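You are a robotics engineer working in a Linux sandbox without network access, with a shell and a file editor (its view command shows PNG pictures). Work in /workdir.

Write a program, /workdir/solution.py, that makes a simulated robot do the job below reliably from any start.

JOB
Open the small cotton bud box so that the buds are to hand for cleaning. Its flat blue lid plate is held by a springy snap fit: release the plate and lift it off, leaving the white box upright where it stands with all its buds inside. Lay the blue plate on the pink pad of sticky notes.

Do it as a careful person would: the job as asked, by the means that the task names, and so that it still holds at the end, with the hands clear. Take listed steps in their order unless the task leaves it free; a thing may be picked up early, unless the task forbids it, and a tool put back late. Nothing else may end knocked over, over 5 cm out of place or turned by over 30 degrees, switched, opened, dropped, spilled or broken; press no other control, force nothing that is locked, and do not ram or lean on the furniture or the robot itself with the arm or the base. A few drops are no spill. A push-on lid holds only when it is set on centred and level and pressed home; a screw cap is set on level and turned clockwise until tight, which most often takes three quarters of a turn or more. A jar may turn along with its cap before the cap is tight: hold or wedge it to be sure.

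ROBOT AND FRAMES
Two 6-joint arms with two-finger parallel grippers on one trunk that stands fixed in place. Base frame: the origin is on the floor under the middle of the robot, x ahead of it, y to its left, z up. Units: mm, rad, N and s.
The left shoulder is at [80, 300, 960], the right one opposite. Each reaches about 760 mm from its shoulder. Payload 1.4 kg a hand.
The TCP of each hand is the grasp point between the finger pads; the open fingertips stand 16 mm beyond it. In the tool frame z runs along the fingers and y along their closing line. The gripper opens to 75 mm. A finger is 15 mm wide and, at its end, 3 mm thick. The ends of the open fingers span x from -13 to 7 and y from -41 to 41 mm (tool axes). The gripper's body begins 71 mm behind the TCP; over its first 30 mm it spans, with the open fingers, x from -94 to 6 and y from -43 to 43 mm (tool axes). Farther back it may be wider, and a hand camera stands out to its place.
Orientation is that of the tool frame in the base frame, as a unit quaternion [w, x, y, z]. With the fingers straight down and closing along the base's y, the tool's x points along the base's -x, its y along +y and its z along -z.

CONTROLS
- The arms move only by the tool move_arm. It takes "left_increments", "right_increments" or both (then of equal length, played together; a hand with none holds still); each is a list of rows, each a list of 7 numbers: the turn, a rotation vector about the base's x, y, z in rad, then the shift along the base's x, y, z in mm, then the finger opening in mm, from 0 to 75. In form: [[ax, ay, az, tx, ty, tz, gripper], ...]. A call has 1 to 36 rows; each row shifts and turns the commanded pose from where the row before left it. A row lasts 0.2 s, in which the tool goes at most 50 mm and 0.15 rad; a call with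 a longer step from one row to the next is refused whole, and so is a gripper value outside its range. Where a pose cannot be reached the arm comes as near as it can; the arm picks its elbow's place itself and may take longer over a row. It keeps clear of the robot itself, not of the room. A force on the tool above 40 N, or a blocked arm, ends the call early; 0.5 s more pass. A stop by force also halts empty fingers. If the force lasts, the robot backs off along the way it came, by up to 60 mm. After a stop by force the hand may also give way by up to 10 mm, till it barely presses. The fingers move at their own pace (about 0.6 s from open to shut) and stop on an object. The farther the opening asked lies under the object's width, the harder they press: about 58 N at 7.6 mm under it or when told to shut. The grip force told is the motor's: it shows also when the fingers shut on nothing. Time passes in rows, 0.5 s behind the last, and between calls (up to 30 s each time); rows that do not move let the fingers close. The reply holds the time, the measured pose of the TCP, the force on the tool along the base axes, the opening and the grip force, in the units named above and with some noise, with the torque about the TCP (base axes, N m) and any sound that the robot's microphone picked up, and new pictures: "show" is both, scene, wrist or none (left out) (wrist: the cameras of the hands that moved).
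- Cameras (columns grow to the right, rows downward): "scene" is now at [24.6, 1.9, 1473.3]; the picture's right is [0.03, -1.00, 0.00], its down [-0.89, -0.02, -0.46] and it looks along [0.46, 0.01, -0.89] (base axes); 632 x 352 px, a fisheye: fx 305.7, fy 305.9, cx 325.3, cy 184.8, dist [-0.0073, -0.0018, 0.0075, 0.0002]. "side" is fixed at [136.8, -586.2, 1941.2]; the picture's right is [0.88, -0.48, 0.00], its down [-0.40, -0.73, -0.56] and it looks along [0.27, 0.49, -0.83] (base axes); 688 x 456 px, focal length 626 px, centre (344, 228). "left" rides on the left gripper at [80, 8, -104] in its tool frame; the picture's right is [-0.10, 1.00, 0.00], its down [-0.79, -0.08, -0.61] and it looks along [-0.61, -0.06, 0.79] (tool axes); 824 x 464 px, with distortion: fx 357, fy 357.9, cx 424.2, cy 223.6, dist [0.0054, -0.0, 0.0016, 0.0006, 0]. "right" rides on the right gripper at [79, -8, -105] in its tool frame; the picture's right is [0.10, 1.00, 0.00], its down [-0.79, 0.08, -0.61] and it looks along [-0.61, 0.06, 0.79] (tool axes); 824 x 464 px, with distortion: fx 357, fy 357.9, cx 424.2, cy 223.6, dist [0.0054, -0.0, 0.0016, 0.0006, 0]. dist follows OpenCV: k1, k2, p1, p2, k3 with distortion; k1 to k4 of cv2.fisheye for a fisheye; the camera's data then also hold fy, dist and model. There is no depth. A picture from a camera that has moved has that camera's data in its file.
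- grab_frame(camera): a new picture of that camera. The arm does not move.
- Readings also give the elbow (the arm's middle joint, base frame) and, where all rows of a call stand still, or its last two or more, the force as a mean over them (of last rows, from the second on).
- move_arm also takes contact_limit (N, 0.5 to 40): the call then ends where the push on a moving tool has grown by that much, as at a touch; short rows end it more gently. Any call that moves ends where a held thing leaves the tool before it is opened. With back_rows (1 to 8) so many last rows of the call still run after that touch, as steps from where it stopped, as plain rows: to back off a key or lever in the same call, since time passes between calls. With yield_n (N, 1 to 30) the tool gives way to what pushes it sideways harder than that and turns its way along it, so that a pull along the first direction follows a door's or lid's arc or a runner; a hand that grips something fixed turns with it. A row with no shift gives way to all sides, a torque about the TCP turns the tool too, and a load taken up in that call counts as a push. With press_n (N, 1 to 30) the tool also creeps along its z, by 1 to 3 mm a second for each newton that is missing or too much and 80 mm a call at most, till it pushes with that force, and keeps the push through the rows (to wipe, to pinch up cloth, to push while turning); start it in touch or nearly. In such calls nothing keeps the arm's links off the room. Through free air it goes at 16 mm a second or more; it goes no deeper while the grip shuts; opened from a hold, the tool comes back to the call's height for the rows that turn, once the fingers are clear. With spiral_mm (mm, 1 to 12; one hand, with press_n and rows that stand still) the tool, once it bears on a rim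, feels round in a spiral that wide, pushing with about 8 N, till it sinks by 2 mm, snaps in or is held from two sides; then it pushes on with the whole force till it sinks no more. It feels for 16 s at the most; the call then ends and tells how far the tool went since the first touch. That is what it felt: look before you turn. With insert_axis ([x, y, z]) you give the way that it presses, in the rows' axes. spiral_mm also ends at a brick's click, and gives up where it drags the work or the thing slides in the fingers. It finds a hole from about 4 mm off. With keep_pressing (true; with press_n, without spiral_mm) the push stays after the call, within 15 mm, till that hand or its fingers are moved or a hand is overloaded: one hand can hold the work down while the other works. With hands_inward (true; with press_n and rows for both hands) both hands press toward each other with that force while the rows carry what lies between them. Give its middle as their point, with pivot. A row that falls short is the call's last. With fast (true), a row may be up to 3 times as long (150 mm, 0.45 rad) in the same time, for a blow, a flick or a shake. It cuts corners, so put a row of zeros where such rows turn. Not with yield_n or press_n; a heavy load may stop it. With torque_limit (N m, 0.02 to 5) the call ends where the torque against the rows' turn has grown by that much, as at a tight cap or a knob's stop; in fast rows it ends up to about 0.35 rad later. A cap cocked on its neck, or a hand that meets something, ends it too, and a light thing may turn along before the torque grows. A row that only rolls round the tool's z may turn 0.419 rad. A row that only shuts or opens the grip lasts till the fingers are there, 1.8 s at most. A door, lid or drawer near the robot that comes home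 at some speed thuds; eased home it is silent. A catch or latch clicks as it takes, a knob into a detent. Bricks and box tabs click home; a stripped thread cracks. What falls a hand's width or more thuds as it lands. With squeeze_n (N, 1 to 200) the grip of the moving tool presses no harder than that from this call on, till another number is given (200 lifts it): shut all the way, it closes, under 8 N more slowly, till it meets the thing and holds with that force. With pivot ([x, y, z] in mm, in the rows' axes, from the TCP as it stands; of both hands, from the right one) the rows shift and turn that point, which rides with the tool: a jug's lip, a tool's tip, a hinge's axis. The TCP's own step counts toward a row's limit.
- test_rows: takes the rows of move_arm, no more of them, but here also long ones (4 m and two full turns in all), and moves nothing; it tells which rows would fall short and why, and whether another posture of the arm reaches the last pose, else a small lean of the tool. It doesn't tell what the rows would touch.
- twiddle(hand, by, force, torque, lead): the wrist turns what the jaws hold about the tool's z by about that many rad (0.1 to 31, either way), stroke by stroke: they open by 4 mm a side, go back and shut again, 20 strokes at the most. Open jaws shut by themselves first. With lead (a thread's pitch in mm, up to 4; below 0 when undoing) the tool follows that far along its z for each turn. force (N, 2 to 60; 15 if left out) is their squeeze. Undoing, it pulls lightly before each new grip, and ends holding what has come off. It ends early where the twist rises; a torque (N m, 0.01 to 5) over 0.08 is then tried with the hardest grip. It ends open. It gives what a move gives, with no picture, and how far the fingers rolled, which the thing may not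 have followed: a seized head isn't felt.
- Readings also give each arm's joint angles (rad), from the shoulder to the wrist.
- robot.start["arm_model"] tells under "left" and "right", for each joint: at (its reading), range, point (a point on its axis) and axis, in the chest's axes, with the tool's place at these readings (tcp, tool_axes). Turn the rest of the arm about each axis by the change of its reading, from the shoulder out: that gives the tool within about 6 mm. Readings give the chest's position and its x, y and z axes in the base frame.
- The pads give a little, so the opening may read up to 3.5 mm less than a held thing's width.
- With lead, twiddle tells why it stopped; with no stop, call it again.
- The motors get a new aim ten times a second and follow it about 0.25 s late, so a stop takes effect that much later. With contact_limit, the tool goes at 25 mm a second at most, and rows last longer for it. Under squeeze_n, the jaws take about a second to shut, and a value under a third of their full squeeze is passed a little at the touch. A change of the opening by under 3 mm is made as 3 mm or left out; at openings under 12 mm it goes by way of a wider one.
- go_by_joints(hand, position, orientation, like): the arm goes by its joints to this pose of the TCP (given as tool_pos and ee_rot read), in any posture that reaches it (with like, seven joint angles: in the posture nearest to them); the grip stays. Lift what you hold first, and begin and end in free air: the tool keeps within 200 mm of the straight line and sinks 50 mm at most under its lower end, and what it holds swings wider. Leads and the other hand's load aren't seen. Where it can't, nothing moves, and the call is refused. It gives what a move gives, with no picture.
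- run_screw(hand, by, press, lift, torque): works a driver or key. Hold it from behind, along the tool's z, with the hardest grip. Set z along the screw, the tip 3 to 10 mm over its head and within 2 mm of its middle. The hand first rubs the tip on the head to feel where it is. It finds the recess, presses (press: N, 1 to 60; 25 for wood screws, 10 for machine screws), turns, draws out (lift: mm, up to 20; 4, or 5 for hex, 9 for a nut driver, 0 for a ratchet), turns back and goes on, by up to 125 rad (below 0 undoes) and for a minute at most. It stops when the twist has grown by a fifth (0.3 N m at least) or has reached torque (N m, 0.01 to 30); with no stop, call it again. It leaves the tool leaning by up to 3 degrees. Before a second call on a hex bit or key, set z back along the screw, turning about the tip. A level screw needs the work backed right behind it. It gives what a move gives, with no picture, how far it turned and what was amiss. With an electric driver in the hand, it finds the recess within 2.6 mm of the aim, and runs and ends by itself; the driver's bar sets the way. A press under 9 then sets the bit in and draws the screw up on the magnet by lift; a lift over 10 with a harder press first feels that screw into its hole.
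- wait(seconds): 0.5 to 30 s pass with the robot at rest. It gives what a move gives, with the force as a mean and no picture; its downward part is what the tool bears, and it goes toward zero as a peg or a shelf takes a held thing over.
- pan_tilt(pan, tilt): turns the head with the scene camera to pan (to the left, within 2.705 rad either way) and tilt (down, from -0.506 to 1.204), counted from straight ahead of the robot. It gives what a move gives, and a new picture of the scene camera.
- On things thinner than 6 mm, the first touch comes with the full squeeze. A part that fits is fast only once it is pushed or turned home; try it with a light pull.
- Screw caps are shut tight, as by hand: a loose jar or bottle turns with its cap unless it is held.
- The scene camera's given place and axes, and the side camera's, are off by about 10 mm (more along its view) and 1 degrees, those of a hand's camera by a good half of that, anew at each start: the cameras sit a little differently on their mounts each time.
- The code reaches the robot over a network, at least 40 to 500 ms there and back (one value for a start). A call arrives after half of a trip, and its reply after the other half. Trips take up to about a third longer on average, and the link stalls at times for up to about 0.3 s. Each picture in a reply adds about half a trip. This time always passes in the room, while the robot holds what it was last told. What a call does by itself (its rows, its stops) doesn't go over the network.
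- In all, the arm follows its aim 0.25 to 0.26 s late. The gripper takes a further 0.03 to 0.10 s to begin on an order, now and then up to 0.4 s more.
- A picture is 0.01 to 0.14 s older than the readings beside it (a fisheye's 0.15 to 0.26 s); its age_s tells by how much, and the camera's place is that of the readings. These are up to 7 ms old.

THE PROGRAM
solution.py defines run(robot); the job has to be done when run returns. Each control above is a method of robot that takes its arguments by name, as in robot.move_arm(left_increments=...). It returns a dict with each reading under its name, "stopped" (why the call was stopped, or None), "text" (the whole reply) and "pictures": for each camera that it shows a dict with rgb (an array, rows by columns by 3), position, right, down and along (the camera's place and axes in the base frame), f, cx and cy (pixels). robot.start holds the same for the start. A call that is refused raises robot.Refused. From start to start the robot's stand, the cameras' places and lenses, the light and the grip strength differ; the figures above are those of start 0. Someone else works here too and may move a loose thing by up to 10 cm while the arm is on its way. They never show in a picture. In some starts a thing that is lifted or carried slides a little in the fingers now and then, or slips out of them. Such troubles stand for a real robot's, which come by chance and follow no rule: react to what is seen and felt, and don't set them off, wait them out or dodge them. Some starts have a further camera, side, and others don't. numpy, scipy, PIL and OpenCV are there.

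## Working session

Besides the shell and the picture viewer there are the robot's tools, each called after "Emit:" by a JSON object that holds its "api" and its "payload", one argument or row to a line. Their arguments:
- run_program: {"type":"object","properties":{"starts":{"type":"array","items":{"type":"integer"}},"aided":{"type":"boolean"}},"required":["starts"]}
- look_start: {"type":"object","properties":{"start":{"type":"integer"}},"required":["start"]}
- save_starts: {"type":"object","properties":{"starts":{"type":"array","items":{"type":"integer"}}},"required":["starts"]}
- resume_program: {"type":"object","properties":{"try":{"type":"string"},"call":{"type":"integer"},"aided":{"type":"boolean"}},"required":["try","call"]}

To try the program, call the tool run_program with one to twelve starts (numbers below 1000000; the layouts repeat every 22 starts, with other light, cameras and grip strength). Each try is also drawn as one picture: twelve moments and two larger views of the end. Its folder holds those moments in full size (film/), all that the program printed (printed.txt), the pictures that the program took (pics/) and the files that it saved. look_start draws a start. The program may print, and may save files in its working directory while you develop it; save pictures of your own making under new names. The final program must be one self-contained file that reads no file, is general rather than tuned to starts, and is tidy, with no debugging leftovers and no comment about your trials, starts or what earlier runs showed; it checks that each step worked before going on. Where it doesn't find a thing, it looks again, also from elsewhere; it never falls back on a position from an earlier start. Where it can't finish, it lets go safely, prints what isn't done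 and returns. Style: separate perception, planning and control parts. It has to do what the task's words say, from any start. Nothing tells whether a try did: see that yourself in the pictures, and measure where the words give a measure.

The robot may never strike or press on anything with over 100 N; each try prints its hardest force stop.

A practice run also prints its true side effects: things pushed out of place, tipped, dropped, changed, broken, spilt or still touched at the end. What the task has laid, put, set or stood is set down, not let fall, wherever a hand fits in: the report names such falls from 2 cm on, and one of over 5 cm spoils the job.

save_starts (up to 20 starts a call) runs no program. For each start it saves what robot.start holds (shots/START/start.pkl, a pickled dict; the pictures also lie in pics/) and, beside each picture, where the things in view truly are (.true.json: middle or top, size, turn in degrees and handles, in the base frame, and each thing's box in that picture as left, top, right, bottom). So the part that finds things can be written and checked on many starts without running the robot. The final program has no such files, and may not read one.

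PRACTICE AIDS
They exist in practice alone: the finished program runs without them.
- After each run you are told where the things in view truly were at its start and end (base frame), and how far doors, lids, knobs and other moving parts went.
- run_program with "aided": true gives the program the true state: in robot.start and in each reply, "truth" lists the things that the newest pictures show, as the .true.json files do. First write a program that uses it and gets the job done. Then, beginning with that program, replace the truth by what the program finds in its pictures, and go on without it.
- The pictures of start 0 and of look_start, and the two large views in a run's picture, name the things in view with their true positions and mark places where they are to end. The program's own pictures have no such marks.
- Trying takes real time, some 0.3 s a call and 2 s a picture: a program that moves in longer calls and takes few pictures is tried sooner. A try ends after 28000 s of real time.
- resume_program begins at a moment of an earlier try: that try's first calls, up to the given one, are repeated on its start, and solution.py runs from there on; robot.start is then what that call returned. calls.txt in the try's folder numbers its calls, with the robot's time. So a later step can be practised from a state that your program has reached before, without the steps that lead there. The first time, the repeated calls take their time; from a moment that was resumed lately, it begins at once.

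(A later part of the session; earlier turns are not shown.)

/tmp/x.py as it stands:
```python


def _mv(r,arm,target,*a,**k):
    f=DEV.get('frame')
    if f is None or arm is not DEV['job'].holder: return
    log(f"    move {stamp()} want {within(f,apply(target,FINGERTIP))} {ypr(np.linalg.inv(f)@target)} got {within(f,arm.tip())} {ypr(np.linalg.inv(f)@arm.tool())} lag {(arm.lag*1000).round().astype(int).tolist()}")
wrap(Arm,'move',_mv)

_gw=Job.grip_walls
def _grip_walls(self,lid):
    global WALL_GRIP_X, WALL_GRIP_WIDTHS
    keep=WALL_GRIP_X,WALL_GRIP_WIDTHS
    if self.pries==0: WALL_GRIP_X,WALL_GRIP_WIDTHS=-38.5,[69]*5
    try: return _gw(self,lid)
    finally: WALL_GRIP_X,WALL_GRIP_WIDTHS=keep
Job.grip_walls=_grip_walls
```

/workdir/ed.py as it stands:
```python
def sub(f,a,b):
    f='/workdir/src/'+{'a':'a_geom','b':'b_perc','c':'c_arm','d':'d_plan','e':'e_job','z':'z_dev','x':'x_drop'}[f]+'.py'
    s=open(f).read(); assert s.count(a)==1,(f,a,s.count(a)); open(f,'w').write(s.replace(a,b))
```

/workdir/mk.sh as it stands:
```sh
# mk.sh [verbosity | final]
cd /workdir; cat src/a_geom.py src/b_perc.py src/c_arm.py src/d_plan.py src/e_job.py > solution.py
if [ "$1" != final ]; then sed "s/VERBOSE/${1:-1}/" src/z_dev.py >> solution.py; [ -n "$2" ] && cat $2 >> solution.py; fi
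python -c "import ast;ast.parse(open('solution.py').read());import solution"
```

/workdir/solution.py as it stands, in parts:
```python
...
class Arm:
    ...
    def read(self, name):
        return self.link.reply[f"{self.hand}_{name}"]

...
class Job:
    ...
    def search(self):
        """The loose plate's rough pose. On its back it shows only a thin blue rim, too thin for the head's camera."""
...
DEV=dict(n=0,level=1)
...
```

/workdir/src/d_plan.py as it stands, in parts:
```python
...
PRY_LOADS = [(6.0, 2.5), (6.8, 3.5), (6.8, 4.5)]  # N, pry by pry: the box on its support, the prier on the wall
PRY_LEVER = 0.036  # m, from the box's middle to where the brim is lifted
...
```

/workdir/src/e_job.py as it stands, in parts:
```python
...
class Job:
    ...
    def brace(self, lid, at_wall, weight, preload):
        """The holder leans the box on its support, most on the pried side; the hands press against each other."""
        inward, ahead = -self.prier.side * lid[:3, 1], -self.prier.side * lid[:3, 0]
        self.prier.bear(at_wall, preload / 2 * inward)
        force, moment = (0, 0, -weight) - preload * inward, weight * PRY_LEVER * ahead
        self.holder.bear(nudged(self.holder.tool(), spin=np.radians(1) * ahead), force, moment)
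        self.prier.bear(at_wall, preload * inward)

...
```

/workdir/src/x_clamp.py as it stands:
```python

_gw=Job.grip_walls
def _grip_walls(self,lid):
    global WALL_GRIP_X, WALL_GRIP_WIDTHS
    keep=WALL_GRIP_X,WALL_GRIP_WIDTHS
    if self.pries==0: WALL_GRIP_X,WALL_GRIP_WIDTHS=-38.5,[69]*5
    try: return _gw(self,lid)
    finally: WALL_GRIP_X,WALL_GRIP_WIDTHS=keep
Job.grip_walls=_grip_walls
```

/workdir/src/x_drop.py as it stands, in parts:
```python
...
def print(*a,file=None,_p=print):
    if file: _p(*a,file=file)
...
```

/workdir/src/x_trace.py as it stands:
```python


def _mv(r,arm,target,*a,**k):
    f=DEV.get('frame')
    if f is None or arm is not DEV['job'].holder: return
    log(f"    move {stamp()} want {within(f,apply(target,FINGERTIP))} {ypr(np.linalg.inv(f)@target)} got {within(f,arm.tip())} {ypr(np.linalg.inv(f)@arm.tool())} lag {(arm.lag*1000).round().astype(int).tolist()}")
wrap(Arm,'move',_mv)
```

```bash
cd /workdir && cat src/b_perc.py
```

```text
# -------------------------------------------------------------- perception

class View:
    """A picture with its camera model; `correction` leads from the camera's given pose to its true one."""

    def __init__(self, picture, correction=np.eye(4)):
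        self.rgb = picture["rgb"].astype(np.float32)
        self.light = cv2.GaussianBlur(self.rgb.mean(2), (0, 0), 0.7)
        self.cast = np.median((self.rgb[..., 1] + 12) / (self.rgb[..., 0] + 12))  # usual green over red
        axes = np.array([picture["right"], picture["down"], picture["along"]], float).T
        self.pose = correction @ pose(picture["position"], Rotation.from_matrix(axes).as_matrix())
        self.eye = self.pose[:3, 3]
        self.matrix = np.array([[picture["f"], 0, picture["cx"]],
                                [0, picture.get("fy", picture["f"]), picture["cy"]], [0, 0, 1]], float)
        self.dist = np.array(picture.get("dist", np.zeros(5)), float)
        self.lens = cv2.fisheye if picture.get("model") == "fisheye" else cv2

    def project(self, points):
        local = within(self.pose, np.atleast_2d(points))[None]
        return self.lens.projectPoints(local, np.zeros(3), np.zeros(3), self.matrix, self.dist)[0].reshape(-1, 2)

    def rays(self, pixels):
        """Directions through these pixels, scaled to a depth of one."""
        flat = self.lens.undistortPoints(np.array(pixels, float).reshape(1, -1, 2), self.matrix, self.dist)
        return np.insert(flat.reshape(-1, 2), 2, 1, axis=1) @ self.pose[:3, :3].T

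    def shows(self, pixels):
        """Which of these pixels lie clear of the picture's border."""
        return np.all((pixels > 3) & (pixels < np.array(self.light.shape[::-1]) - 4), axis=-1)

    def over_red(self, layer):
        return np.log((layer + 12) / (self.rgb[..., 0] + 12) / self.cast)

    def blueness(self):
        """How far green and blue both exceed red, beyond the picture's cast; about 0.5 on the lid, lit or not."""
        return self.over_red(self.rgb[..., 1:].min(2))

    def pinkness(self):
        """How far red exceeds green; about 0.3 on the pad."""
        return -self.over_red(self.rgb[..., 1])


Thing = namedtuple("Thing", "name size colour level")
LID = Thing("blue plate", (92.0, 68.0, 1.5), View.blueness, 0.2)
PAD = Thing("pink pad", (76.0, 76.0, 10.0), View.pinkness, 0.18)
LID_FRONT, LID_SIDE = -LID.size[0] / 2, LID.size[1] / 2
LID_HEIGHT = 4.5   # with the plug under the plate
BOX_HEIGHT = 24.0  # with the lid on
BOX_WIDTH = 66.0
WORK_SPACE = np.array([[300, -550, 680], [950, 550, 1080]])


def sample(image, pixels):
    return map_coordinates(image, [pixels[..., 1], pixels[..., 0]], order=1, mode="nearest")


def patches(colour, level, least_area):
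    """Pixel lists of the connected patches in which a colour map exceeds a level."""
    mask = (cv2.GaussianBlur(colour, (0, 0), 0.8) > level).astype(np.uint8)
    count, labels, stats, _ = cv2.connectedComponentsWithStats(mask)
    return [np.argwhere(labels == i)[:, ::-1].astype(float) for i in range(1, count)
            if stats[i, cv2.CC_STAT_AREA] >= least_area]


def trimmed(view, pixels):
    """A patch with its blurred border redrawn half way between its own colour and that of its surroundings."""
    mask = np.zeros(view.light.shape, np.uint8)
    mask[tuple(np.int32(pixels).T[::-1])] = 1
    near, far = (cv2.dilate(mask, np.ones((size, size))) > 0 for size in (3, 7))
    inside, outside = np.median(view.rgb[mask > 0], axis=0), np.median(view.rgb[far & ~near], axis=0)
    return np.argwhere(near & ((view.rgb - (inside + outside) / 2) @ (inside - outside) > 0))[:, ::-1].astype(float)


def spot(view, thing, least_fill=0.7):
    """Rough pose of a level thing anywhere in a view from above, or None. Its size tells its distance."""
    colour, (length, width, _) = thing.colour(view), thing.size
    found = []
    for patch in patches(colour, thing.level, 80):
        pixels = trimmed(view, patch)
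        if len(pixels) < 60:
            continue
        rays = view.rays(pixels)
        if rays[:, 2].max() > -0.1 or not view.shows(pixels).all():
            continue
        flat = np.float32(1000 * rays[:, :2] / -rays[:, 2:])
        middle, sides, angle = cv2.minAreaRect(flat)
        if sides[0] < sides[1]:
            sides, angle = sides[::-1], angle + 90
        fill = len(pixels) / (cv2.contourArea(cv2.convexHull(np.float32(pixels))) + 1)
        square = cv2.contourArea(cv2.convexHull(flat)) / (sides[0] * sides[1] + 1e-6)
        stretch = abs(np.log(sides[0] / (sides[1] + 1e-6) * width / length))
        if fill < least_fill or square < 0.8 or stretch > 0.3:
            continue
        period = 90 if length == width else 180
        yaw = np.radians((angle + period / 2) % period - period / 2)
        place = view.eye + np.sqrt(length * width / (sides[0] * sides[1])) * np.r_[middle, -1000]
        if np.all((WORK_SPACE[0] < place) & (place < WORK_SPACE[1])):
            found.append((square - stretch + np.median(sample(colour, pixels)), pose(place, turn([0, 0, yaw]))))
    return max(found, key=lambda entry: entry[0])[1] if found else None


def varied(guess, view, change):
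    """A thing's pose when the camera is off by a turn (rad) and the thing's place by a shift."""
    return nudged(swung(guess, turn(change[:3]), view.eye), change[3:])


def visible_corners(view, frame, size):
    """Corners of those faces of a block that face the camera, save its underside."""
    eye, corners = within(frame, view.eye), block_corners(size)
    facing = (corners[:, :2] * np.sign(eye[:2]) > 0) & (np.abs(eye[:2]) > np.array(size[:2]) / 2)
    keep = facing.any(1) | ((corners[:, 2] == 0) & (eye[2] > 0))
    return corners[keep] if keep.any() else corners


def fit_extent(view, pixels, size, guess, spread):
    """Change of a block's pose that makes it reach as far as a patch in all directions, and the misfit in pixels."""
    angles = np.linspace(0, 2 * np.pi, 24, endpoint=False)
    directions = np.array([np.cos(angles), np.sin(angles)])
    extent = (pixels @ directions).max(0) + 0.5
    cut_off = ~view.shows(pixels[(pixels @ directions).argmax(0)])

    def misfit(change):
        frame = varied(guess, view, change)
        beyond = (view.project(apply(frame, visible_corners(view, frame, size))) @ directions).max(0) - extent
        return np.where(cut_off, np.minimum(beyond, 0), beyond)

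    change = least_squares(lambda c: np.r_[misfit(c), c / spread], np.zeros(6), x_scale=spread).x
    return change, np.sqrt(np.mean(misfit(change) ** 2))


def outline_samples(view, frame, size):
    """Points (block frame) along a block's outline in the picture, with their outward normals and weights."""
    corners = visible_corners(view, frame, size)
    pixels = view.project(apply(frame, corners))
    hull = cv2.convexHull(pixels.astype(np.float32), returnPoints=False).ravel()
    points, normals, weights = [], [], []
    for a, b in zip(hull, np.roll(hull, -1)):
        along = pixels[b] - pixels[a]
        length = np.linalg.norm(along)
        if not 1.5 < length < 2000:
            continue
        normal = np.array([along[1], -along[0]]) / length
        normal *= np.sign(normal @ (pixels[a] - pixels.mean(0)))
        for part in np.linspace(3 / length, 1 - 3 / length, int(length / 3)) if length > 12 else [0.5]:
            points.append(corners[a] + part * (corners[b] - corners[a]))
            normals.append(normal)
            weights.append(1.0 if length > 12 else 2.5)
    return np.array(points), np.array(normals), np.array(weights)


def fit_outline(view, colour, thing, guess, change, spread):
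    """Refines a change of pose on the colour edges round a thing. Also gives the share of its outline found."""
    layers = [cv2.GaussianBlur(layer.copy(), (0, 0), 0.7) for layer in (colour, view.rgb[..., 0], view.rgb[..., 2])]
    dark = 0.3 * np.median(view.light)
    for reach in (5.0, 3.5, 2.5, 2.5):
        frame = varied(guess, view, change)
        points, normals, weights = outline_samples(view, frame, thing.size)
        if len(points) < 10:
            return change, 0.0
        pixels = view.project(apply(frame, points))
        steps = np.arange(-reach, reach + 0.01, 0.25)
        lines = pixels[:, None] + steps[None, :, None] * normals[:, None]
        fall, red, blue = (sample(layer, lines - 1.5 * normals[:, None]) - sample(layer, lines + 1.5 * normals[:, None])
                           for layer in layers)
        strength = np.sqrt(np.clip(fall, 0, None)) * np.hypot(red, blue)
        crest = np.clip(strength - 0.6 * strength.max(1, keepdims=True), 0, None) + 1e-9
        edges = pixels + normals * ((crest * steps).sum(1) / crest.sum(1))[:, None]
        good = (fall.max(1) > 0.6 * thing.level) & view.shows(pixels)
        maybe_hidden = sample(view.light, pixels + 5 * normals)[good] < dark  # it may go on behind a finger
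        if good.sum() < 10:
            return change, 0.0

        def misfit(c):
            return ((view.project(apply(varied(guess, view, c), points[good])) - edges[good]) * normals[good]).sum(1)

        def cost(c):
            error = np.minimum(misfit(c), np.where(maybe_hidden, 0, np.inf))
            return np.r_[weights[good] * error / np.sqrt(1 + np.abs(error) / 0.7), c / spread]

        change = least_squares(cost, change, x_scale=spread).x
    return change, np.sum(np.abs(misfit(change)) < 1.0) / len(points)


def locate(view, thing, guess, degrees, millimetres):
    """Pose of a thing that is expected within so much of a guess, or None."""
    colour = thing.colour(view)
    spread = np.r_[np.radians(np.broadcast_to(degrees, 3)), np.full(3, millimetres)]
    span = np.ptp(view.project(apply(guess, block_corners(thing.size))), axis=0).max()
    best, best_share = None, 0.4
    for pixels in patches(colour, thing.level, span):
        if not 0.45 * span < np.ptp(pixels, axis=0).max() < 2.2 * span:
            continue
        change, error = fit_extent(view, pixels, thing.size, guess, spread)
        if error < 2 + 0.04 * span:
            change, share = fit_outline(view, colour, thing, guess, change, spread)
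            if share > best_share:
                best, best_share = varied(guess, view, change), share
    return best


def strip_length(blue, red):
    """How many samples of a profile, taken outward, lie on the lid. A bright ground shows its end best in red."""
    end = np.argmax(np.cumsum(blue - 0.35 * np.median(blue[:len(blue) // 2])))
    near = red[max(end - 10, 0):end + 15]
    if near[-1] > 2 * near[0]:
        end += np.argmax(near > (near[0] + near[-1]) / 2) - 10.5
    return end


def front_corners(view, pixels):
    """The two ends of the lid's top front edge in a patch that shows the lid from below, or None."""
    columns = np.unique(pixels[:, 0])
    upper = np.array([pixels[pixels[:, 0] == column, 1].max() for column in columns])  # the camera hangs upside down
    keep = np.ones(len(columns), bool)
    for _ in range(4):
        line = np.polyfit(columns[keep], upper[keep], 1)
        error = np.abs(np.polyval(line, columns) - upper)
        keep = error <= max(np.percentile(error, 70), 1.0)
    if np.median(error) > 1:
        return None

    def profile(image, places, offsets):
        rows = np.polyval(line, places) + offsets[:, None]
        return sample(image, np.stack(np.broadcast_arrays(places, rows), axis=-1))

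    red, blue = view.rgb[..., 0], view.blueness()
    offsets = np.arange(-3, 3.01, 0.25)
    rise = np.median(profile(red, columns, offsets + 0.75) - profile(red, columns, offsets - 0.75), axis=1)
    line[1] += np.average(offsets, weights=np.clip(rise - 0.6 * rise.max(), 0, None) + 1e-9)
    middle, face, ends = columns.mean(), np.arange(-2.5, -0.9, 0.5), []
    for step in (-0.25, 0.25):
        places = middle + step * np.arange(3 * len(columns))
        length = strip_length(profile(blue, places, face).mean(0), profile(red, places, face).mean(0))
        ends.append(middle + step * length)
    return np.column_stack([ends, np.polyval(line, ends)])


def front_edge(view, guess, leeway):
    """The lid's pose, with its place and roll measured from its front edge; None if it is not near the guess."""
    ends = np.array([[LID_FRONT, side * LID_SIDE, 0] for side in (-1, 1)])
    span = np.ptp(view.project(apply(guess, ends))[:, 0])
    ahead = guess[:3, 0]
    streaked = cv2.blur(view.blueness(), (7, 1))
    for pixels in sorted(patches(streaked, 0.75 * LID.level, span), key=len, reverse=True):
        corners = front_corners(view, pixels) if 0.7 * span < np.ptp(pixels[:, 0]) < 1.5 * span else None
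        if corners is None:
            continue
        rays = view.rays(corners)
        rays /= (rays @ ahead)[:, None]
        across = rays[1] - rays[0]
        middle = view.eye + rays.mean(0) * LID.size[1] / (np.linalg.norm(across) + 1e-9)
        if np.linalg.norm(middle - apply(guess, ends.mean(0))) < leeway:
            across *= np.sign(across @ guess[:3, 1]) / np.linalg.norm(across)
            axes = np.column_stack([ahead, across, np.cross(ahead, across)])
            return pose(middle - axes @ ends.mean(0), axes)
    return None


def along_lines(view, image, frame, line, offsets):
    """A picture's values along a line of points (in a thing's frame), one row for each offset of the line."""
    return np.array([sample(image, view.project(apply(frame, np.add(line, offset)))) for offset in offsets])


def hangs_free(view, lid):
    """Whether both long edges of the lid stand out, seen from below. A box under it would hide them."""
    red, contrasts = np.log(view.rgb[..., 0] + 12), []
    for side in (-1, 1):
        edge = [(x, side * LID_SIDE, -LID.size[2]) for x in range(-20, -5)]
        across = np.median(along_lines(view, red, lid, edge, [(0, y, 0) for y in np.arange(-4, 4.1, 0.5)]), axis=1)
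        contrasts.append(np.abs(across[4:] - across[:-4]).max())
    return min(contrasts) > 0.33


def droop(view, guess):
    """Degrees by which a carried plate has tipped down in the fingers, told by the blue rim of its underside."""
    lid = front_edge(view, guess, 28)
    if lid is None:
        return 0
    blue = np.clip(view.blueness(), 0, None)

    def rim(angle):
        tipped = swung(lid, turn(np.radians(angle) * lid[:3, 1]), apply(lid, (LID_FRONT, 0, 0)))
        edges = np.array([(x, side * LID_SIDE, -1) for x in range(-20, 44, 2) for side in (-1, 1)])
        outward = np.sign(edges) * (0, 1, 0)
        on, beside = along_lines(view, blue, tipped, edges, [-outward, 2 * outward])
        return np.mean(on - beside)

    best = max(range(0, 90, 2), key=rim)
    return best if rim(best) > LID.level / 2 else 0


def pad_shows(view, place):
    """Whether the pad is seen at a place. Its near half is looked at, which a carried plate does not hide."""
    line = [(0, y, 0) for y in range(-20, 21, 2)]
    return np.mean(along_lines(view, view.pinkness(), place, line, [(-22, 0, 0), (-12, 0, 0)]) > PAD.level) > 0.8


def pad_round(view, lid):
    """Whether the pad is seen along part of the lid's outline."""
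    points, normals, _ = outline_samples(view, lid, LID.size)
    if len(points) == 0:
        return False
    return np.mean(sample(view.pinkness(), view.project(apply(lid, points)) + 3 * normals) > PAD.level) > 0.15


def camera_shift(view, tool, opening):
    """How far a hand camera sits from its given place (tool axes), told by where it sees the fingertips."""
    half = np.array([0, (opening + TIP_THICKNESS) / 2, 0])
    rays = []
    for tip in (FINGERTIP - half, FINGERTIP + half):
        expected, root = view.project(apply(tool, [tip, tip - [8, 0, 30]]))
        outward = (expected - root) / np.linalg.norm(expected - root)
        corner = np.int32(expected) - 55
        window = view.light[corner[1]:corner[1] + 110, corner[0]:corner[0] + 110]
        finger, behind = np.percentile(window, [3, 70])
        dark = patches(-window, -(finger + behind) / 2, 150)
        if behind < 1.6 * finger or not dark:
            return None
        pixels = max(dark, key=len) + corner
        reach = pixels @ outward
        end = pixels[reach > reach.max() - 2.0]
        if np.ptp(end, axis=0).max() > 14:
            return None
        rays.append(view.rays([end.mean(0) + 1.2 * outward])[0] @ tool[:3, :3])
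    depths = np.linalg.lstsq(np.column_stack([-rays[0], rays[1]]), 2 * half, rcond=None)[0]
    shift = FINGERTIP - (depths[0] * rays[0] + depths[1] * rays[1]) / 2 - within(tool, view.eye)
    return shift if np.linalg.norm(shift) < 30 else None
```

```bash
cd /workdir && cp -r src old/src_060 && python - <<'E'
from ed import sub
sub('d',"(2, 46, 74), (2, 42, 70)]  #","(2, 46, 74), (2, 42, 70), (2, 38, 66)]  #")
sub('d',"""PRY_LOADS = [(6.0, 2.5), (6.8, 3.5), (6.8, 4.5)]  # N, pry by pry: the box on its support, the prier on the wall
""","""PRY_WEIGHT = 6.0  # N, with which the holder keeps the box on its support
PRY_PRELOADS = [2.5, 3.2, 3.9]  # N, with which the prier keeps to the wall, pry by pry
""")
sub('e',"def brace(self, lid, at_wall, weight, preload):","def brace(self, lid, at_wall, preload):")
sub('e',"force, moment = (0, 0, -weight) - preload * inward, weight * PRY_LEVER * ahead","force, moment = (0, 0, -PRY_WEIGHT) - preload * inward, PRY_WEIGHT * PRY_LEVER * ahead")
sub('e',"weight, preload = PRY_LOADS[min(self.pries, len(PRY_LOADS) - 1)]","preload = PRY_PRELOADS[min(self.pries, len(PRY_PRELOADS) - 1)]")
sub('e',"self.brace(lid, at_wall, weight, preload)","self.brace(lid, at_wall, preload)")
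E
grep -n "PRY_LOADS\|weight" src/z_dev.py src/x_*.py; cat src/x_trace.py src/x_clamp.py > /tmp/x.py; sh mk.sh 1 /tmp/x.py; awk 'length>120' src/[a-e]_*.py; cat src/z_dev.py
```

```text
src/x_force.py:3:def brace(self, lid, held, at_wall, weight, preload):


# ======== development only
import pickle, functools
np.set_printoptions(precision=1,suppress=True,linewidth=170)
DEV=dict(n=0,level=VERBOSE)
def ypr(T):
    y,p,r=Rotation.from_matrix(T[:3,:3]@LEVEL_TOOL.T).as_euler('ZYX',degrees=True); return np.array([p,y,r])
def rot(T): return np.degrees(turn_between(np.eye(4),T))
def log(*a):
    with open('log.txt','a') as f: print(*a,file=f)
def truth(link):
    if not DEV.get('aided'): return ''
    r=link.robot.grab_frame(camera='side' if DEV['side'] else 'scene'); DEV['n']+=1
    tr=r.get('truth') or []
    if isinstance(tr,dict): tr=tr.get('things',[])
    nm={'cotton bud box':'box','cotton bud box lid':'lid','beige toner tub':'tub','sticky notes':'pad'}
    return ' | '.join(f"{nm[t['name']]} {[int(c) for c in t['centre']]} y{t.get('yaw'):.0f} t{t.get('tilt')}" for t in sorted(tr,key=lambda t:t['name']) if t['name'] in nm)
def wrap(owner,name,after):
    f=getattr(owner,name) if owner is not None else globals()[name]
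    def g(*a,**k):
        try: r=f(*a,**k)
        except Setback as e:
            log(f'  !! {name}: {e}'); raise
        after(r,*a,**k); return r
    if owner is None: globals()[name]=g
    else: setattr(owner,name,g)
def _init(r,job,robot):
    DEV.update(job=job,aided='truth' in robot.start,side='side' in robot.start['pictures'])
wrap(Job,'__init__',_init)
def _call(r,link,name,**k):
    DEV['n']+=1
    for l in r['text'].splitlines():
        if l.startswith('heard'): log('   ',l)
wrap(Link,'call',_call)
def _look(r,arm):
    DEV['hand']=arm.hand; DEV['arm']=arm; DEV.setdefault('looks',dict(left=0,right=0))[arm.hand]+=1
wrap(Arm,'look',_look)
def stamp(): return f"#{DEV['n']} t{DEV['job'].link.reply['time_s']:.0f}"
def _step(name,tr=True):
    def after(r,job,*a,**k): log(f'== {name} {stamp()}',truth(job.link) if tr and DEV['level'] else '')
    wrap(Job,name,after)
for n in 'raise_arms sight_with_prier grip_walls brace ease pry lower_prop release take_from_box take_from_desk lay check withdraw find_pad'.split():
    if hasattr(Job,n): _step(n,n not in('raise_arms','sight_with_prier','withdraw'))
def _loc(r,view,thing,guess,*a):
    DEV.setdefault('views',[]).append((DEV['n'],thing.name,guess,view.pose,DEV['looks'][DEV['hand']],DEV['hand']))
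    log(f"  locate {thing.name} {stamp()}",None if r is None else f"{r[:3,3]} {rot(r)} moved {within(guess,r[:3,3])} tip {within(r,DEV['arm'].tip())}")
    if r is not None: DEV['frame']=r
    pickle.dump(DEV['views'],open('views.pkl','wb'))
wrap(None,'locate',_loc)
wrap(None,'spot',lambda r,view,thing,**k: log(f"  spot {thing.name}",None if r is None else f'{r[:3,3]} {rot(r)}'))
wrap(None,'camera_shift',lambda r,*a: log('  shift',r))
def _fe(r,view,guess,leeway):
    DEV.setdefault('views',[]).append((DEV['n'],'edge',guess,view.pose,DEV['looks'][DEV['hand']],DEV['hand'])); pickle.dump(DEV['views'],open('views.pkl','wb'))
    A=DEV['job'].holder
    if r is None: log(f'  edge {stamp()} None'); return
    DEV['frame']=r
    log(f"  edge {stamp()} moved {within(guess,r[:3,3])} roll {rot(r)[0]:.1f} tip {within(r,A.tip())} {ypr(np.linalg.inv(r)@A.tool())}")
wrap(None,'front_edge',_fe)
def _free(r,view,lid):
    red=np.log(view.rgb[...,0]+12); c=[]
    for s in (-1,1):
        a=np.median(along_lines(view,red,lid,[(x,s*34,-1.5) for x in range(-20,-5)],[(0,y,0) for y in np.arange(-4,4.1,.5)]),axis=1); c.append('%.2f'%np.abs(a[4:]-a[:-4]).max())
    log('  underside',r,*c)
wrap(None,'hangs_free',_free)
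wrap(None,'bite',lambda r,*a: log('  bite %.1f'%r))
def _pad(r,view,lid):
    DEV['place']=lid
    log('  padfront',r,' '.join('%.2f'%np.mean(sample(view.pinkness(),view.project(apply(lid,[(x,y,0) for y in range(-20,21,2)])))>PAD.level) for x in range(-50,50,6)))
wrap(None,'pad_shows',_pad)
def _droop(r,view,g):
    log('  droop',r); DEV['frame']=landing_place(DEV['job'].holder,DEV['job'].pad)
wrap(None,'droop',_droop)
def _round(r,view,lid):
    p,n,_=outline_samples(view,lid,LID.size); log('  padround',r,'%.2f'%np.mean(sample(view.pinkness(),view.project(apply(lid,p))+3*n)>PAD.level))
wrap(None,'pad_round',_round)
def _grip(r,arm,opening,*a,**k):
    job=DEV['job']
    log(f"  grip {arm.hand} {opening} -> {r} g{arm.read('grip_force')} {stamp()} tip {arm.tip()}",truth(arm.link) if DEV['level']>1 else '')
wrap(Arm,'grip',_grip)
def _bear(r,arm,*a):
    log(f"    bear {arm.hand} tip {arm.tip()} cmd {apply(arm.command,FINGERTIP)-arm.tip()} {np.degrees(turn_between(arm.reading(),arm.command))}",truth(arm.link) if DEV['level']>2 else '')
wrap(Arm,'bear',_bear)
wrap(Arm,'slide',lambda r,arm,shift,step: log(f"    slide {shift} -> {arm.tip()}"))
wrap(Arm,'level_by',lambda r,arm,f: log(f"    -> {r[:3,3]} skew {arm.hand} {rot(pose(rotation=arm.skew))}"))
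wrap(None,'pry_poses',lambda r,arm,lid: log('  pry angles',ypr(r(0,0,0))))
```

Emit:
{"api": "run_program", "payload": {
  "starts": [67,26,61,64],
  "aided": true
}}

```text
start 67: the program ran to its end; ended at 256 s after 155 calls; force stops 0; side effects: none; picture: runs/061_start67/film.png
truly, at the start (base frame, mm): cotton bud box middle [730.0, 20.0, 921.0], turned 0.0 degrees; black USB plug middle [593.0, 193.0, 804.0], turned -59.0 degrees; black USB lead middle [618.0, 361.0, 802.0]; inspection lamp switch middle [580.0, 540.0, 822.0], turned to 0.0 degrees (shut 0.0, open 14.0); white USB lead middle [574.0, 555.0, 809.0]; second white USB plug middle [694.0, 439.0, 804.0], turned -23.0 degrees; sticky notes middle [580.0, 20.0, 805.0], turned 0.0 degrees; inspection lamp middle [650.0, 573.0, 955.0], turned 20.0 degrees; dark grey laptop lid middle [715.0, 229.0, 627.0], turned to 92.0 degrees (shut 0.0, open 135.0); dark grey laptop middle [614.0, 230.0, 521.0], turned -90.0 degrees; toner tub lid middle [730.0, 20.0, 907.0], turned 0.0 degrees; cotton bud box lid middle [730.0, 20.0, 932.0], turned 0.0 degrees; beige toner tub middle [730.0, 20.0, 853.0], turned 0.0 degrees; second black USB plug middle [836.0, 284.0, 804.0], turned -42.0 degrees
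truly, at the end (base frame, mm): cotton bud box middle [738.0, 35.0, 921.0], turned 3.0 degrees; black USB plug middle [593.0, 193.0, 804.0], turned -59.0 degrees; cotton bud middle [737.0, 58.0, 916.0], turned 4.0 degrees; cotton bud middle [737.0, 49.0, 916.0], turned 3.0 degrees; cotton bud middle [736.0, 39.0, 916.0], turned 2.0 degrees; cotton bud middle [739.0, 31.0, 916.0], turned 4.0 degrees; black USB lead middle [618.0, 361.0, 802.0]; cotton bud middle [738.0, 22.0, 916.0], turned 3.0 degrees; toner tub lid middle [731.0, 20.0, 907.0], turned -1.0 degrees; cotton bud box lid middle [589.0, 22.0, 812.0], turned 1.0 degrees; sticky notes middle [580.0, 20.0, 805.0], turned 0.0 degrees; beige toner tub middle [731.0, 20.0, 853.0], turned -1.0 degrees; second white USB plug middle [694.0, 439.0, 804.0], turned -23.0 degrees; inspection lamp middle [650.0, 573.0, 955.0], turned 20.0 degrees; second black USB plug middle [836.0, 284.0, 804.0], turned -42.0 degrees; inspection lamp switch middle [580.0, 540.0, 822.0], turned to 0.0 degrees (shut 0.0, open 14.0)
truly, parts that move: inspection lamp switch turns from 0 (shut) to 14 (open) degrees: 0 at the start, 0 to 0 on the way, 0 at the end; dark grey laptop lid turns from 0 (shut) to 135 (open) degrees: 92 at the start, 92 to 92 on the way, 92 at the end; black laptop lid turns from 0 (shut) to 135 (open) degrees: -0 at the start, -0 to -0 on the way, -0 at the end
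Setback: the snap fit does not let go.
Done: the box is open and its plate lies on the pad.

start 26: the program ran to its end; ended at 189 s after 152 calls; force stops 0; side effects: none; picture: runs/061_start26/film.png
truly, at the start (base frame, mm): cotton bud box middle [730.0, 20.0, 921.0], turned 0.0 degrees; black USB plug middle [593.0, 193.0, 804.0], turned -59.0 degrees; black USB lead middle [618.0, 361.0, 802.0]; inspection lamp switch middle [580.0, 540.0, 822.0], turned to 0.0 degrees (shut 0.0, open 14.0); white USB lead middle [574.0, 555.0, 809.0]; second white USB plug middle [694.0, 439.0, 804.0], turned -23.0 degrees; sticky notes middle [580.0, 20.0, 805.0], turned 0.0 degrees; inspection lamp middle [650.0, 573.0, 955.0], turned 20.0 degrees; dark grey laptop lid middle [715.0, 229.0, 627.0], turned to 92.0 degrees (shut 0.0, open 135.0); dark grey laptop middle [614.0, 230.0, 521.0], turned -90.0 degrees; toner tub lid middle [730.0, 20.0, 907.0], turned 0.0 degrees; cotton bud box lid middle [730.0, 20.0, 932.0], turned 0.0 degrees; beige toner tub middle [730.0, 20.0, 853.0], turned 0.0 degrees; second black USB plug middle [836.0, 284.0, 804.0], turned -42.0 degrees; black laptop lid middle [618.0, 192.0, 510.0], turned to -0.0 degrees (shut 0.0, open 135.0)
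truly, at the end (base frame, mm): cotton bud box middle [734.0, 25.0, 921.0], turned 1.0 degrees; black USB plug middle [593.0, 193.0, 804.0], turned -59.0 degrees; black USB lead middle [618.0, 361.0, 802.0]; toner tub lid middle [731.0, 20.0, 907.0], turned 0.0 degrees; cotton bud box lid middle [576.0, 17.0, 812.0], turned 0.0 degrees; sticky notes middle [583.0, 21.0, 805.0], turned -1.0 degrees; beige toner tub middle [731.0, 20.0, 853.0], turned 0.0 degrees; second white USB plug middle [694.0, 439.0, 804.0], turned -23.0 degrees; second black USB plug middle [836.0, 284.0, 804.0], turned -42.0 degrees; inspection lamp middle [650.0, 573.0, 955.0], turned 20.0 degrees; pen pot middle [910.0, 200.0, 849.0], turned 0.0 degrees; white USB lead middle [574.0, 555.0, 809.0]
truly, parts that move: inspection lamp switch turns from 0 (shut) to 14 (open) degrees: 0 at the start, 0 to 0 on the way, 0 at the end; dark grey laptop lid turns from 0 (shut) to 135 (open) degrees: 92 at the start, 92 to 92 on the way, 92 at the end; black laptop lid turns from 0 (shut) to 135 (open) degrees: -0 at the start, -0 to -0 on the way, -0 at the end
Setback: the snap fit does not let go.
Done: the box is open and its plate lies on the pad.

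start 61: the program ran to its end; ended at 251 s after 158 calls; force stops 0; side effects: none; picture: runs/061_start61/film.png
truly, at the start (base frame, mm): cotton bud box middle [680.0, 20.0, 921.0], turned 0.0 degrees; black USB plug middle [543.0, 193.0, 804.0], turned -59.0 degrees; black USB lead middle [568.0, 361.0, 802.0]; inspection lamp switch middle [530.0, 540.0, 822.0], turned to 0.0 degrees (shut 0.0, open 14.0); second white USB plug middle [644.0, 439.0, 804.0], turned -23.0 degrees; white USB lead middle [524.0, 555.0, 809.0]; sticky notes middle [530.0, 20.0, 805.0], turned 0.0 degrees; inspection lamp middle [600.0, 573.0, 955.0], turned 20.0 degrees; second black USB plug middle [786.0, 284.0, 804.0], turned -42.0 degrees; toner tub lid middle [680.0, 20.0, 907.0], turned 0.0 degrees; cotton bud box lid middle [680.0, 20.0, 932.0], turned 0.0 degrees; beige toner tub middle [680.0, 20.0, 853.0], turned 0.0 degrees; dark grey laptop middle [564.0, 230.0, 521.0], turned -90.0 degrees; black laptop lid middle [568.0, 192.0, 510.0], turned to -0.0 degrees (shut 0.0, open 135.0); black laptop middle [568.0, 192.0, 497.0], turned -91.0 degrees
truly, at the end (base frame, mm): cotton bud box middle [687.0, 30.0, 921.0], turned -2.0 degrees; black USB plug middle [543.0, 193.0, 804.0], turned -59.0 degrees; cotton bud middle [687.0, 43.0, 916.0], turned -2.0 degrees; cotton bud middle [686.0, 34.0, 916.0], turned -2.0 degrees; cotton bud middle [688.0, 25.0, 916.0], turned -1.0 degrees; toner tub lid middle [681.0, 21.0, 907.0], turned 0.0 degrees; cotton bud middle [686.0, 17.0, 916.0], turned -2.0 degrees; black USB lead middle [568.0, 361.0, 802.0]; cotton bud middle [685.0, 7.0, 916.0], turned -2.0 degrees; cotton bud box lid middle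 [537.0, 23.0, 812.0], turned -1.0 degrees; beige toner tub middle [681.0, 21.0, 853.0], turned 0.0 degrees; sticky notes middle [530.0, 20.0, 805.0], turned 0.0 degrees; second white USB plug middle [644.0, 439.0, 804.0], turned -23.0 degrees; second black USB plug middle [786.0, 284.0, 804.0], turned -42.0 degrees; pen pot middle [860.0, 200.0, 849.0], turned 0.0 degrees; inspection lamp middle [600.0, 573.0, 955.0], turned 20.0 degrees
truly, parts that move: inspection lamp switch turns from 0 (shut) to 14 (open) degrees: 0 at the start, 0 to 0 on the way, 0 at the end; black laptop lid turns from 0 (shut) to 135 (open) degrees: -0 at the start, -0 to -0 on the way, -0 at the end; dark grey laptop lid turns from 0 (shut) to 135 (open) degrees: 92 at the start, 92 to 92 on the way, 92 at the end
Setback: the snap fit does not let go.
Done: the box is open and its plate lies on the pad.

start 64: the program ran to its end; ended at 236 s after 171 calls; force stops 0; side effects: none; picture: runs/061_start64/film.png
truly, at the start (base frame, mm): cotton bud box middle [680.0, 20.0, 921.0], turned 0.0 degrees; black USB plug middle [543.0, 193.0, 804.0], turned -59.0 degrees; black USB lead middle [568.0, 361.0, 802.0]; inspection lamp switch middle [530.0, 540.0, 822.0], turned to 0.0 degrees (shut 0.0, open 14.0); second white USB plug middle [644.0, 439.0, 804.0], turned -23.0 degrees; white USB lead middle [524.0, 555.0, 809.0]; sticky notes middle [530.0, 20.0, 805.0], turned 0.0 degrees; inspection lamp middle [600.0, 573.0, 955.0], turned 20.0 degrees; second black USB plug middle [786.0, 284.0, 804.0], turned -42.0 degrees; toner tub lid middle [680.0, 20.0, 907.0], turned 0.0 degrees; cotton bud box lid middle [680.0, 20.0, 932.0], turned 0.0 degrees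; beige toner tub middle [680.0, 20.0, 853.0], turned 0.0 degrees; dark grey laptop middle [564.0, 230.0, 521.0], turned -90.0 degrees; black laptop lid middle [568.0, 192.0, 510.0], turned to -0.0 degrees (shut 0.0, open 135.0); black laptop middle [568.0, 192.0, 497.0], turned -91.0 degrees
truly, at the end (base frame, mm): cotton bud box middle [688.0, 21.0, 921.0], turned -1.0 degrees; black USB plug middle [543.0, 193.0, 804.0], turned -59.0 degrees; cotton bud middle [687.0, 24.0, 916.0], turned -4.0 degrees; cotton bud middle [686.0, -3.0, 916.0], turned -3.0 degrees; toner tub lid middle [681.0, 18.0, 907.0], turned 0.0 degrees; cotton bud middle [689.0, 15.0, 916.0], turned -2.0 degrees; cotton bud middle [687.0, 6.0, 916.0], turned -2.0 degrees; black USB lead middle [568.0, 361.0, 802.0]; cotton bud box lid middle [526.0, 17.0, 812.0], turned -1.0 degrees; sticky notes middle [535.0, 21.0, 805.0], turned -2.0 degrees; beige toner tub middle [681.0, 18.0, 853.0], turned 0.0 degrees; second white USB plug middle [644.0, 439.0, 804.0], turned -23.0 degrees; second black USB plug middle [786.0, 284.0, 804.0], turned -42.0 degrees; inspection lamp middle [600.0, 573.0, 955.0], turned 20.0 degrees; pen pot middle [860.0, 200.0, 849.0], turned 0.0 degrees; white USB lead middle [524.0, 555.0, 809.0]
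truly, parts that move: inspection lamp switch turns from 0 (shut) to 14 (open) degrees: 0 at the start, 0 to 0 on the way, 0 at the end; black laptop lid turns from 0 (shut) to 135 (open) degrees: -0 at the start, -0 to -0 on the way, -0 at the end
Setback: the snap fit does not let go.
Done: the box is open and its plate lies on the pad.
```

```bash
cd /workdir && sh mk.sh final && awk 'length>120' solution.py; wc -l solution.py; python -m pyflakes solution.py 2>/dev/null; python - <<'E'
import ast,re,collections
s=open('/workdir/solution.py').read()
t=ast.parse(s)
names=[]
for n in ast.walk(t):
    if isinstance(n,(ast.FunctionDef,ast.ClassDef)): names.append(n.name)
for n in t.body:
    if isinstance(n,ast.Assign):
        for x in ast.walk(n.targets[0]):
            if isinstance(x,ast.Name): names.append(x.id)
print('used once:',[n for n in names if len(re.findall(r'\b'+n+r'\b',s))<2])
print([l for l in s.splitlines() if re.search(r'truth|open\(|pickle|DEV|trial|debug',l)])
E
cp solution.py old/final_062.py; md5sum solution.py
```

```text
1122 solution.py
used once: ['run']
[]
1583a0918da7f2111ea7ca1e50949768  solution.py
```

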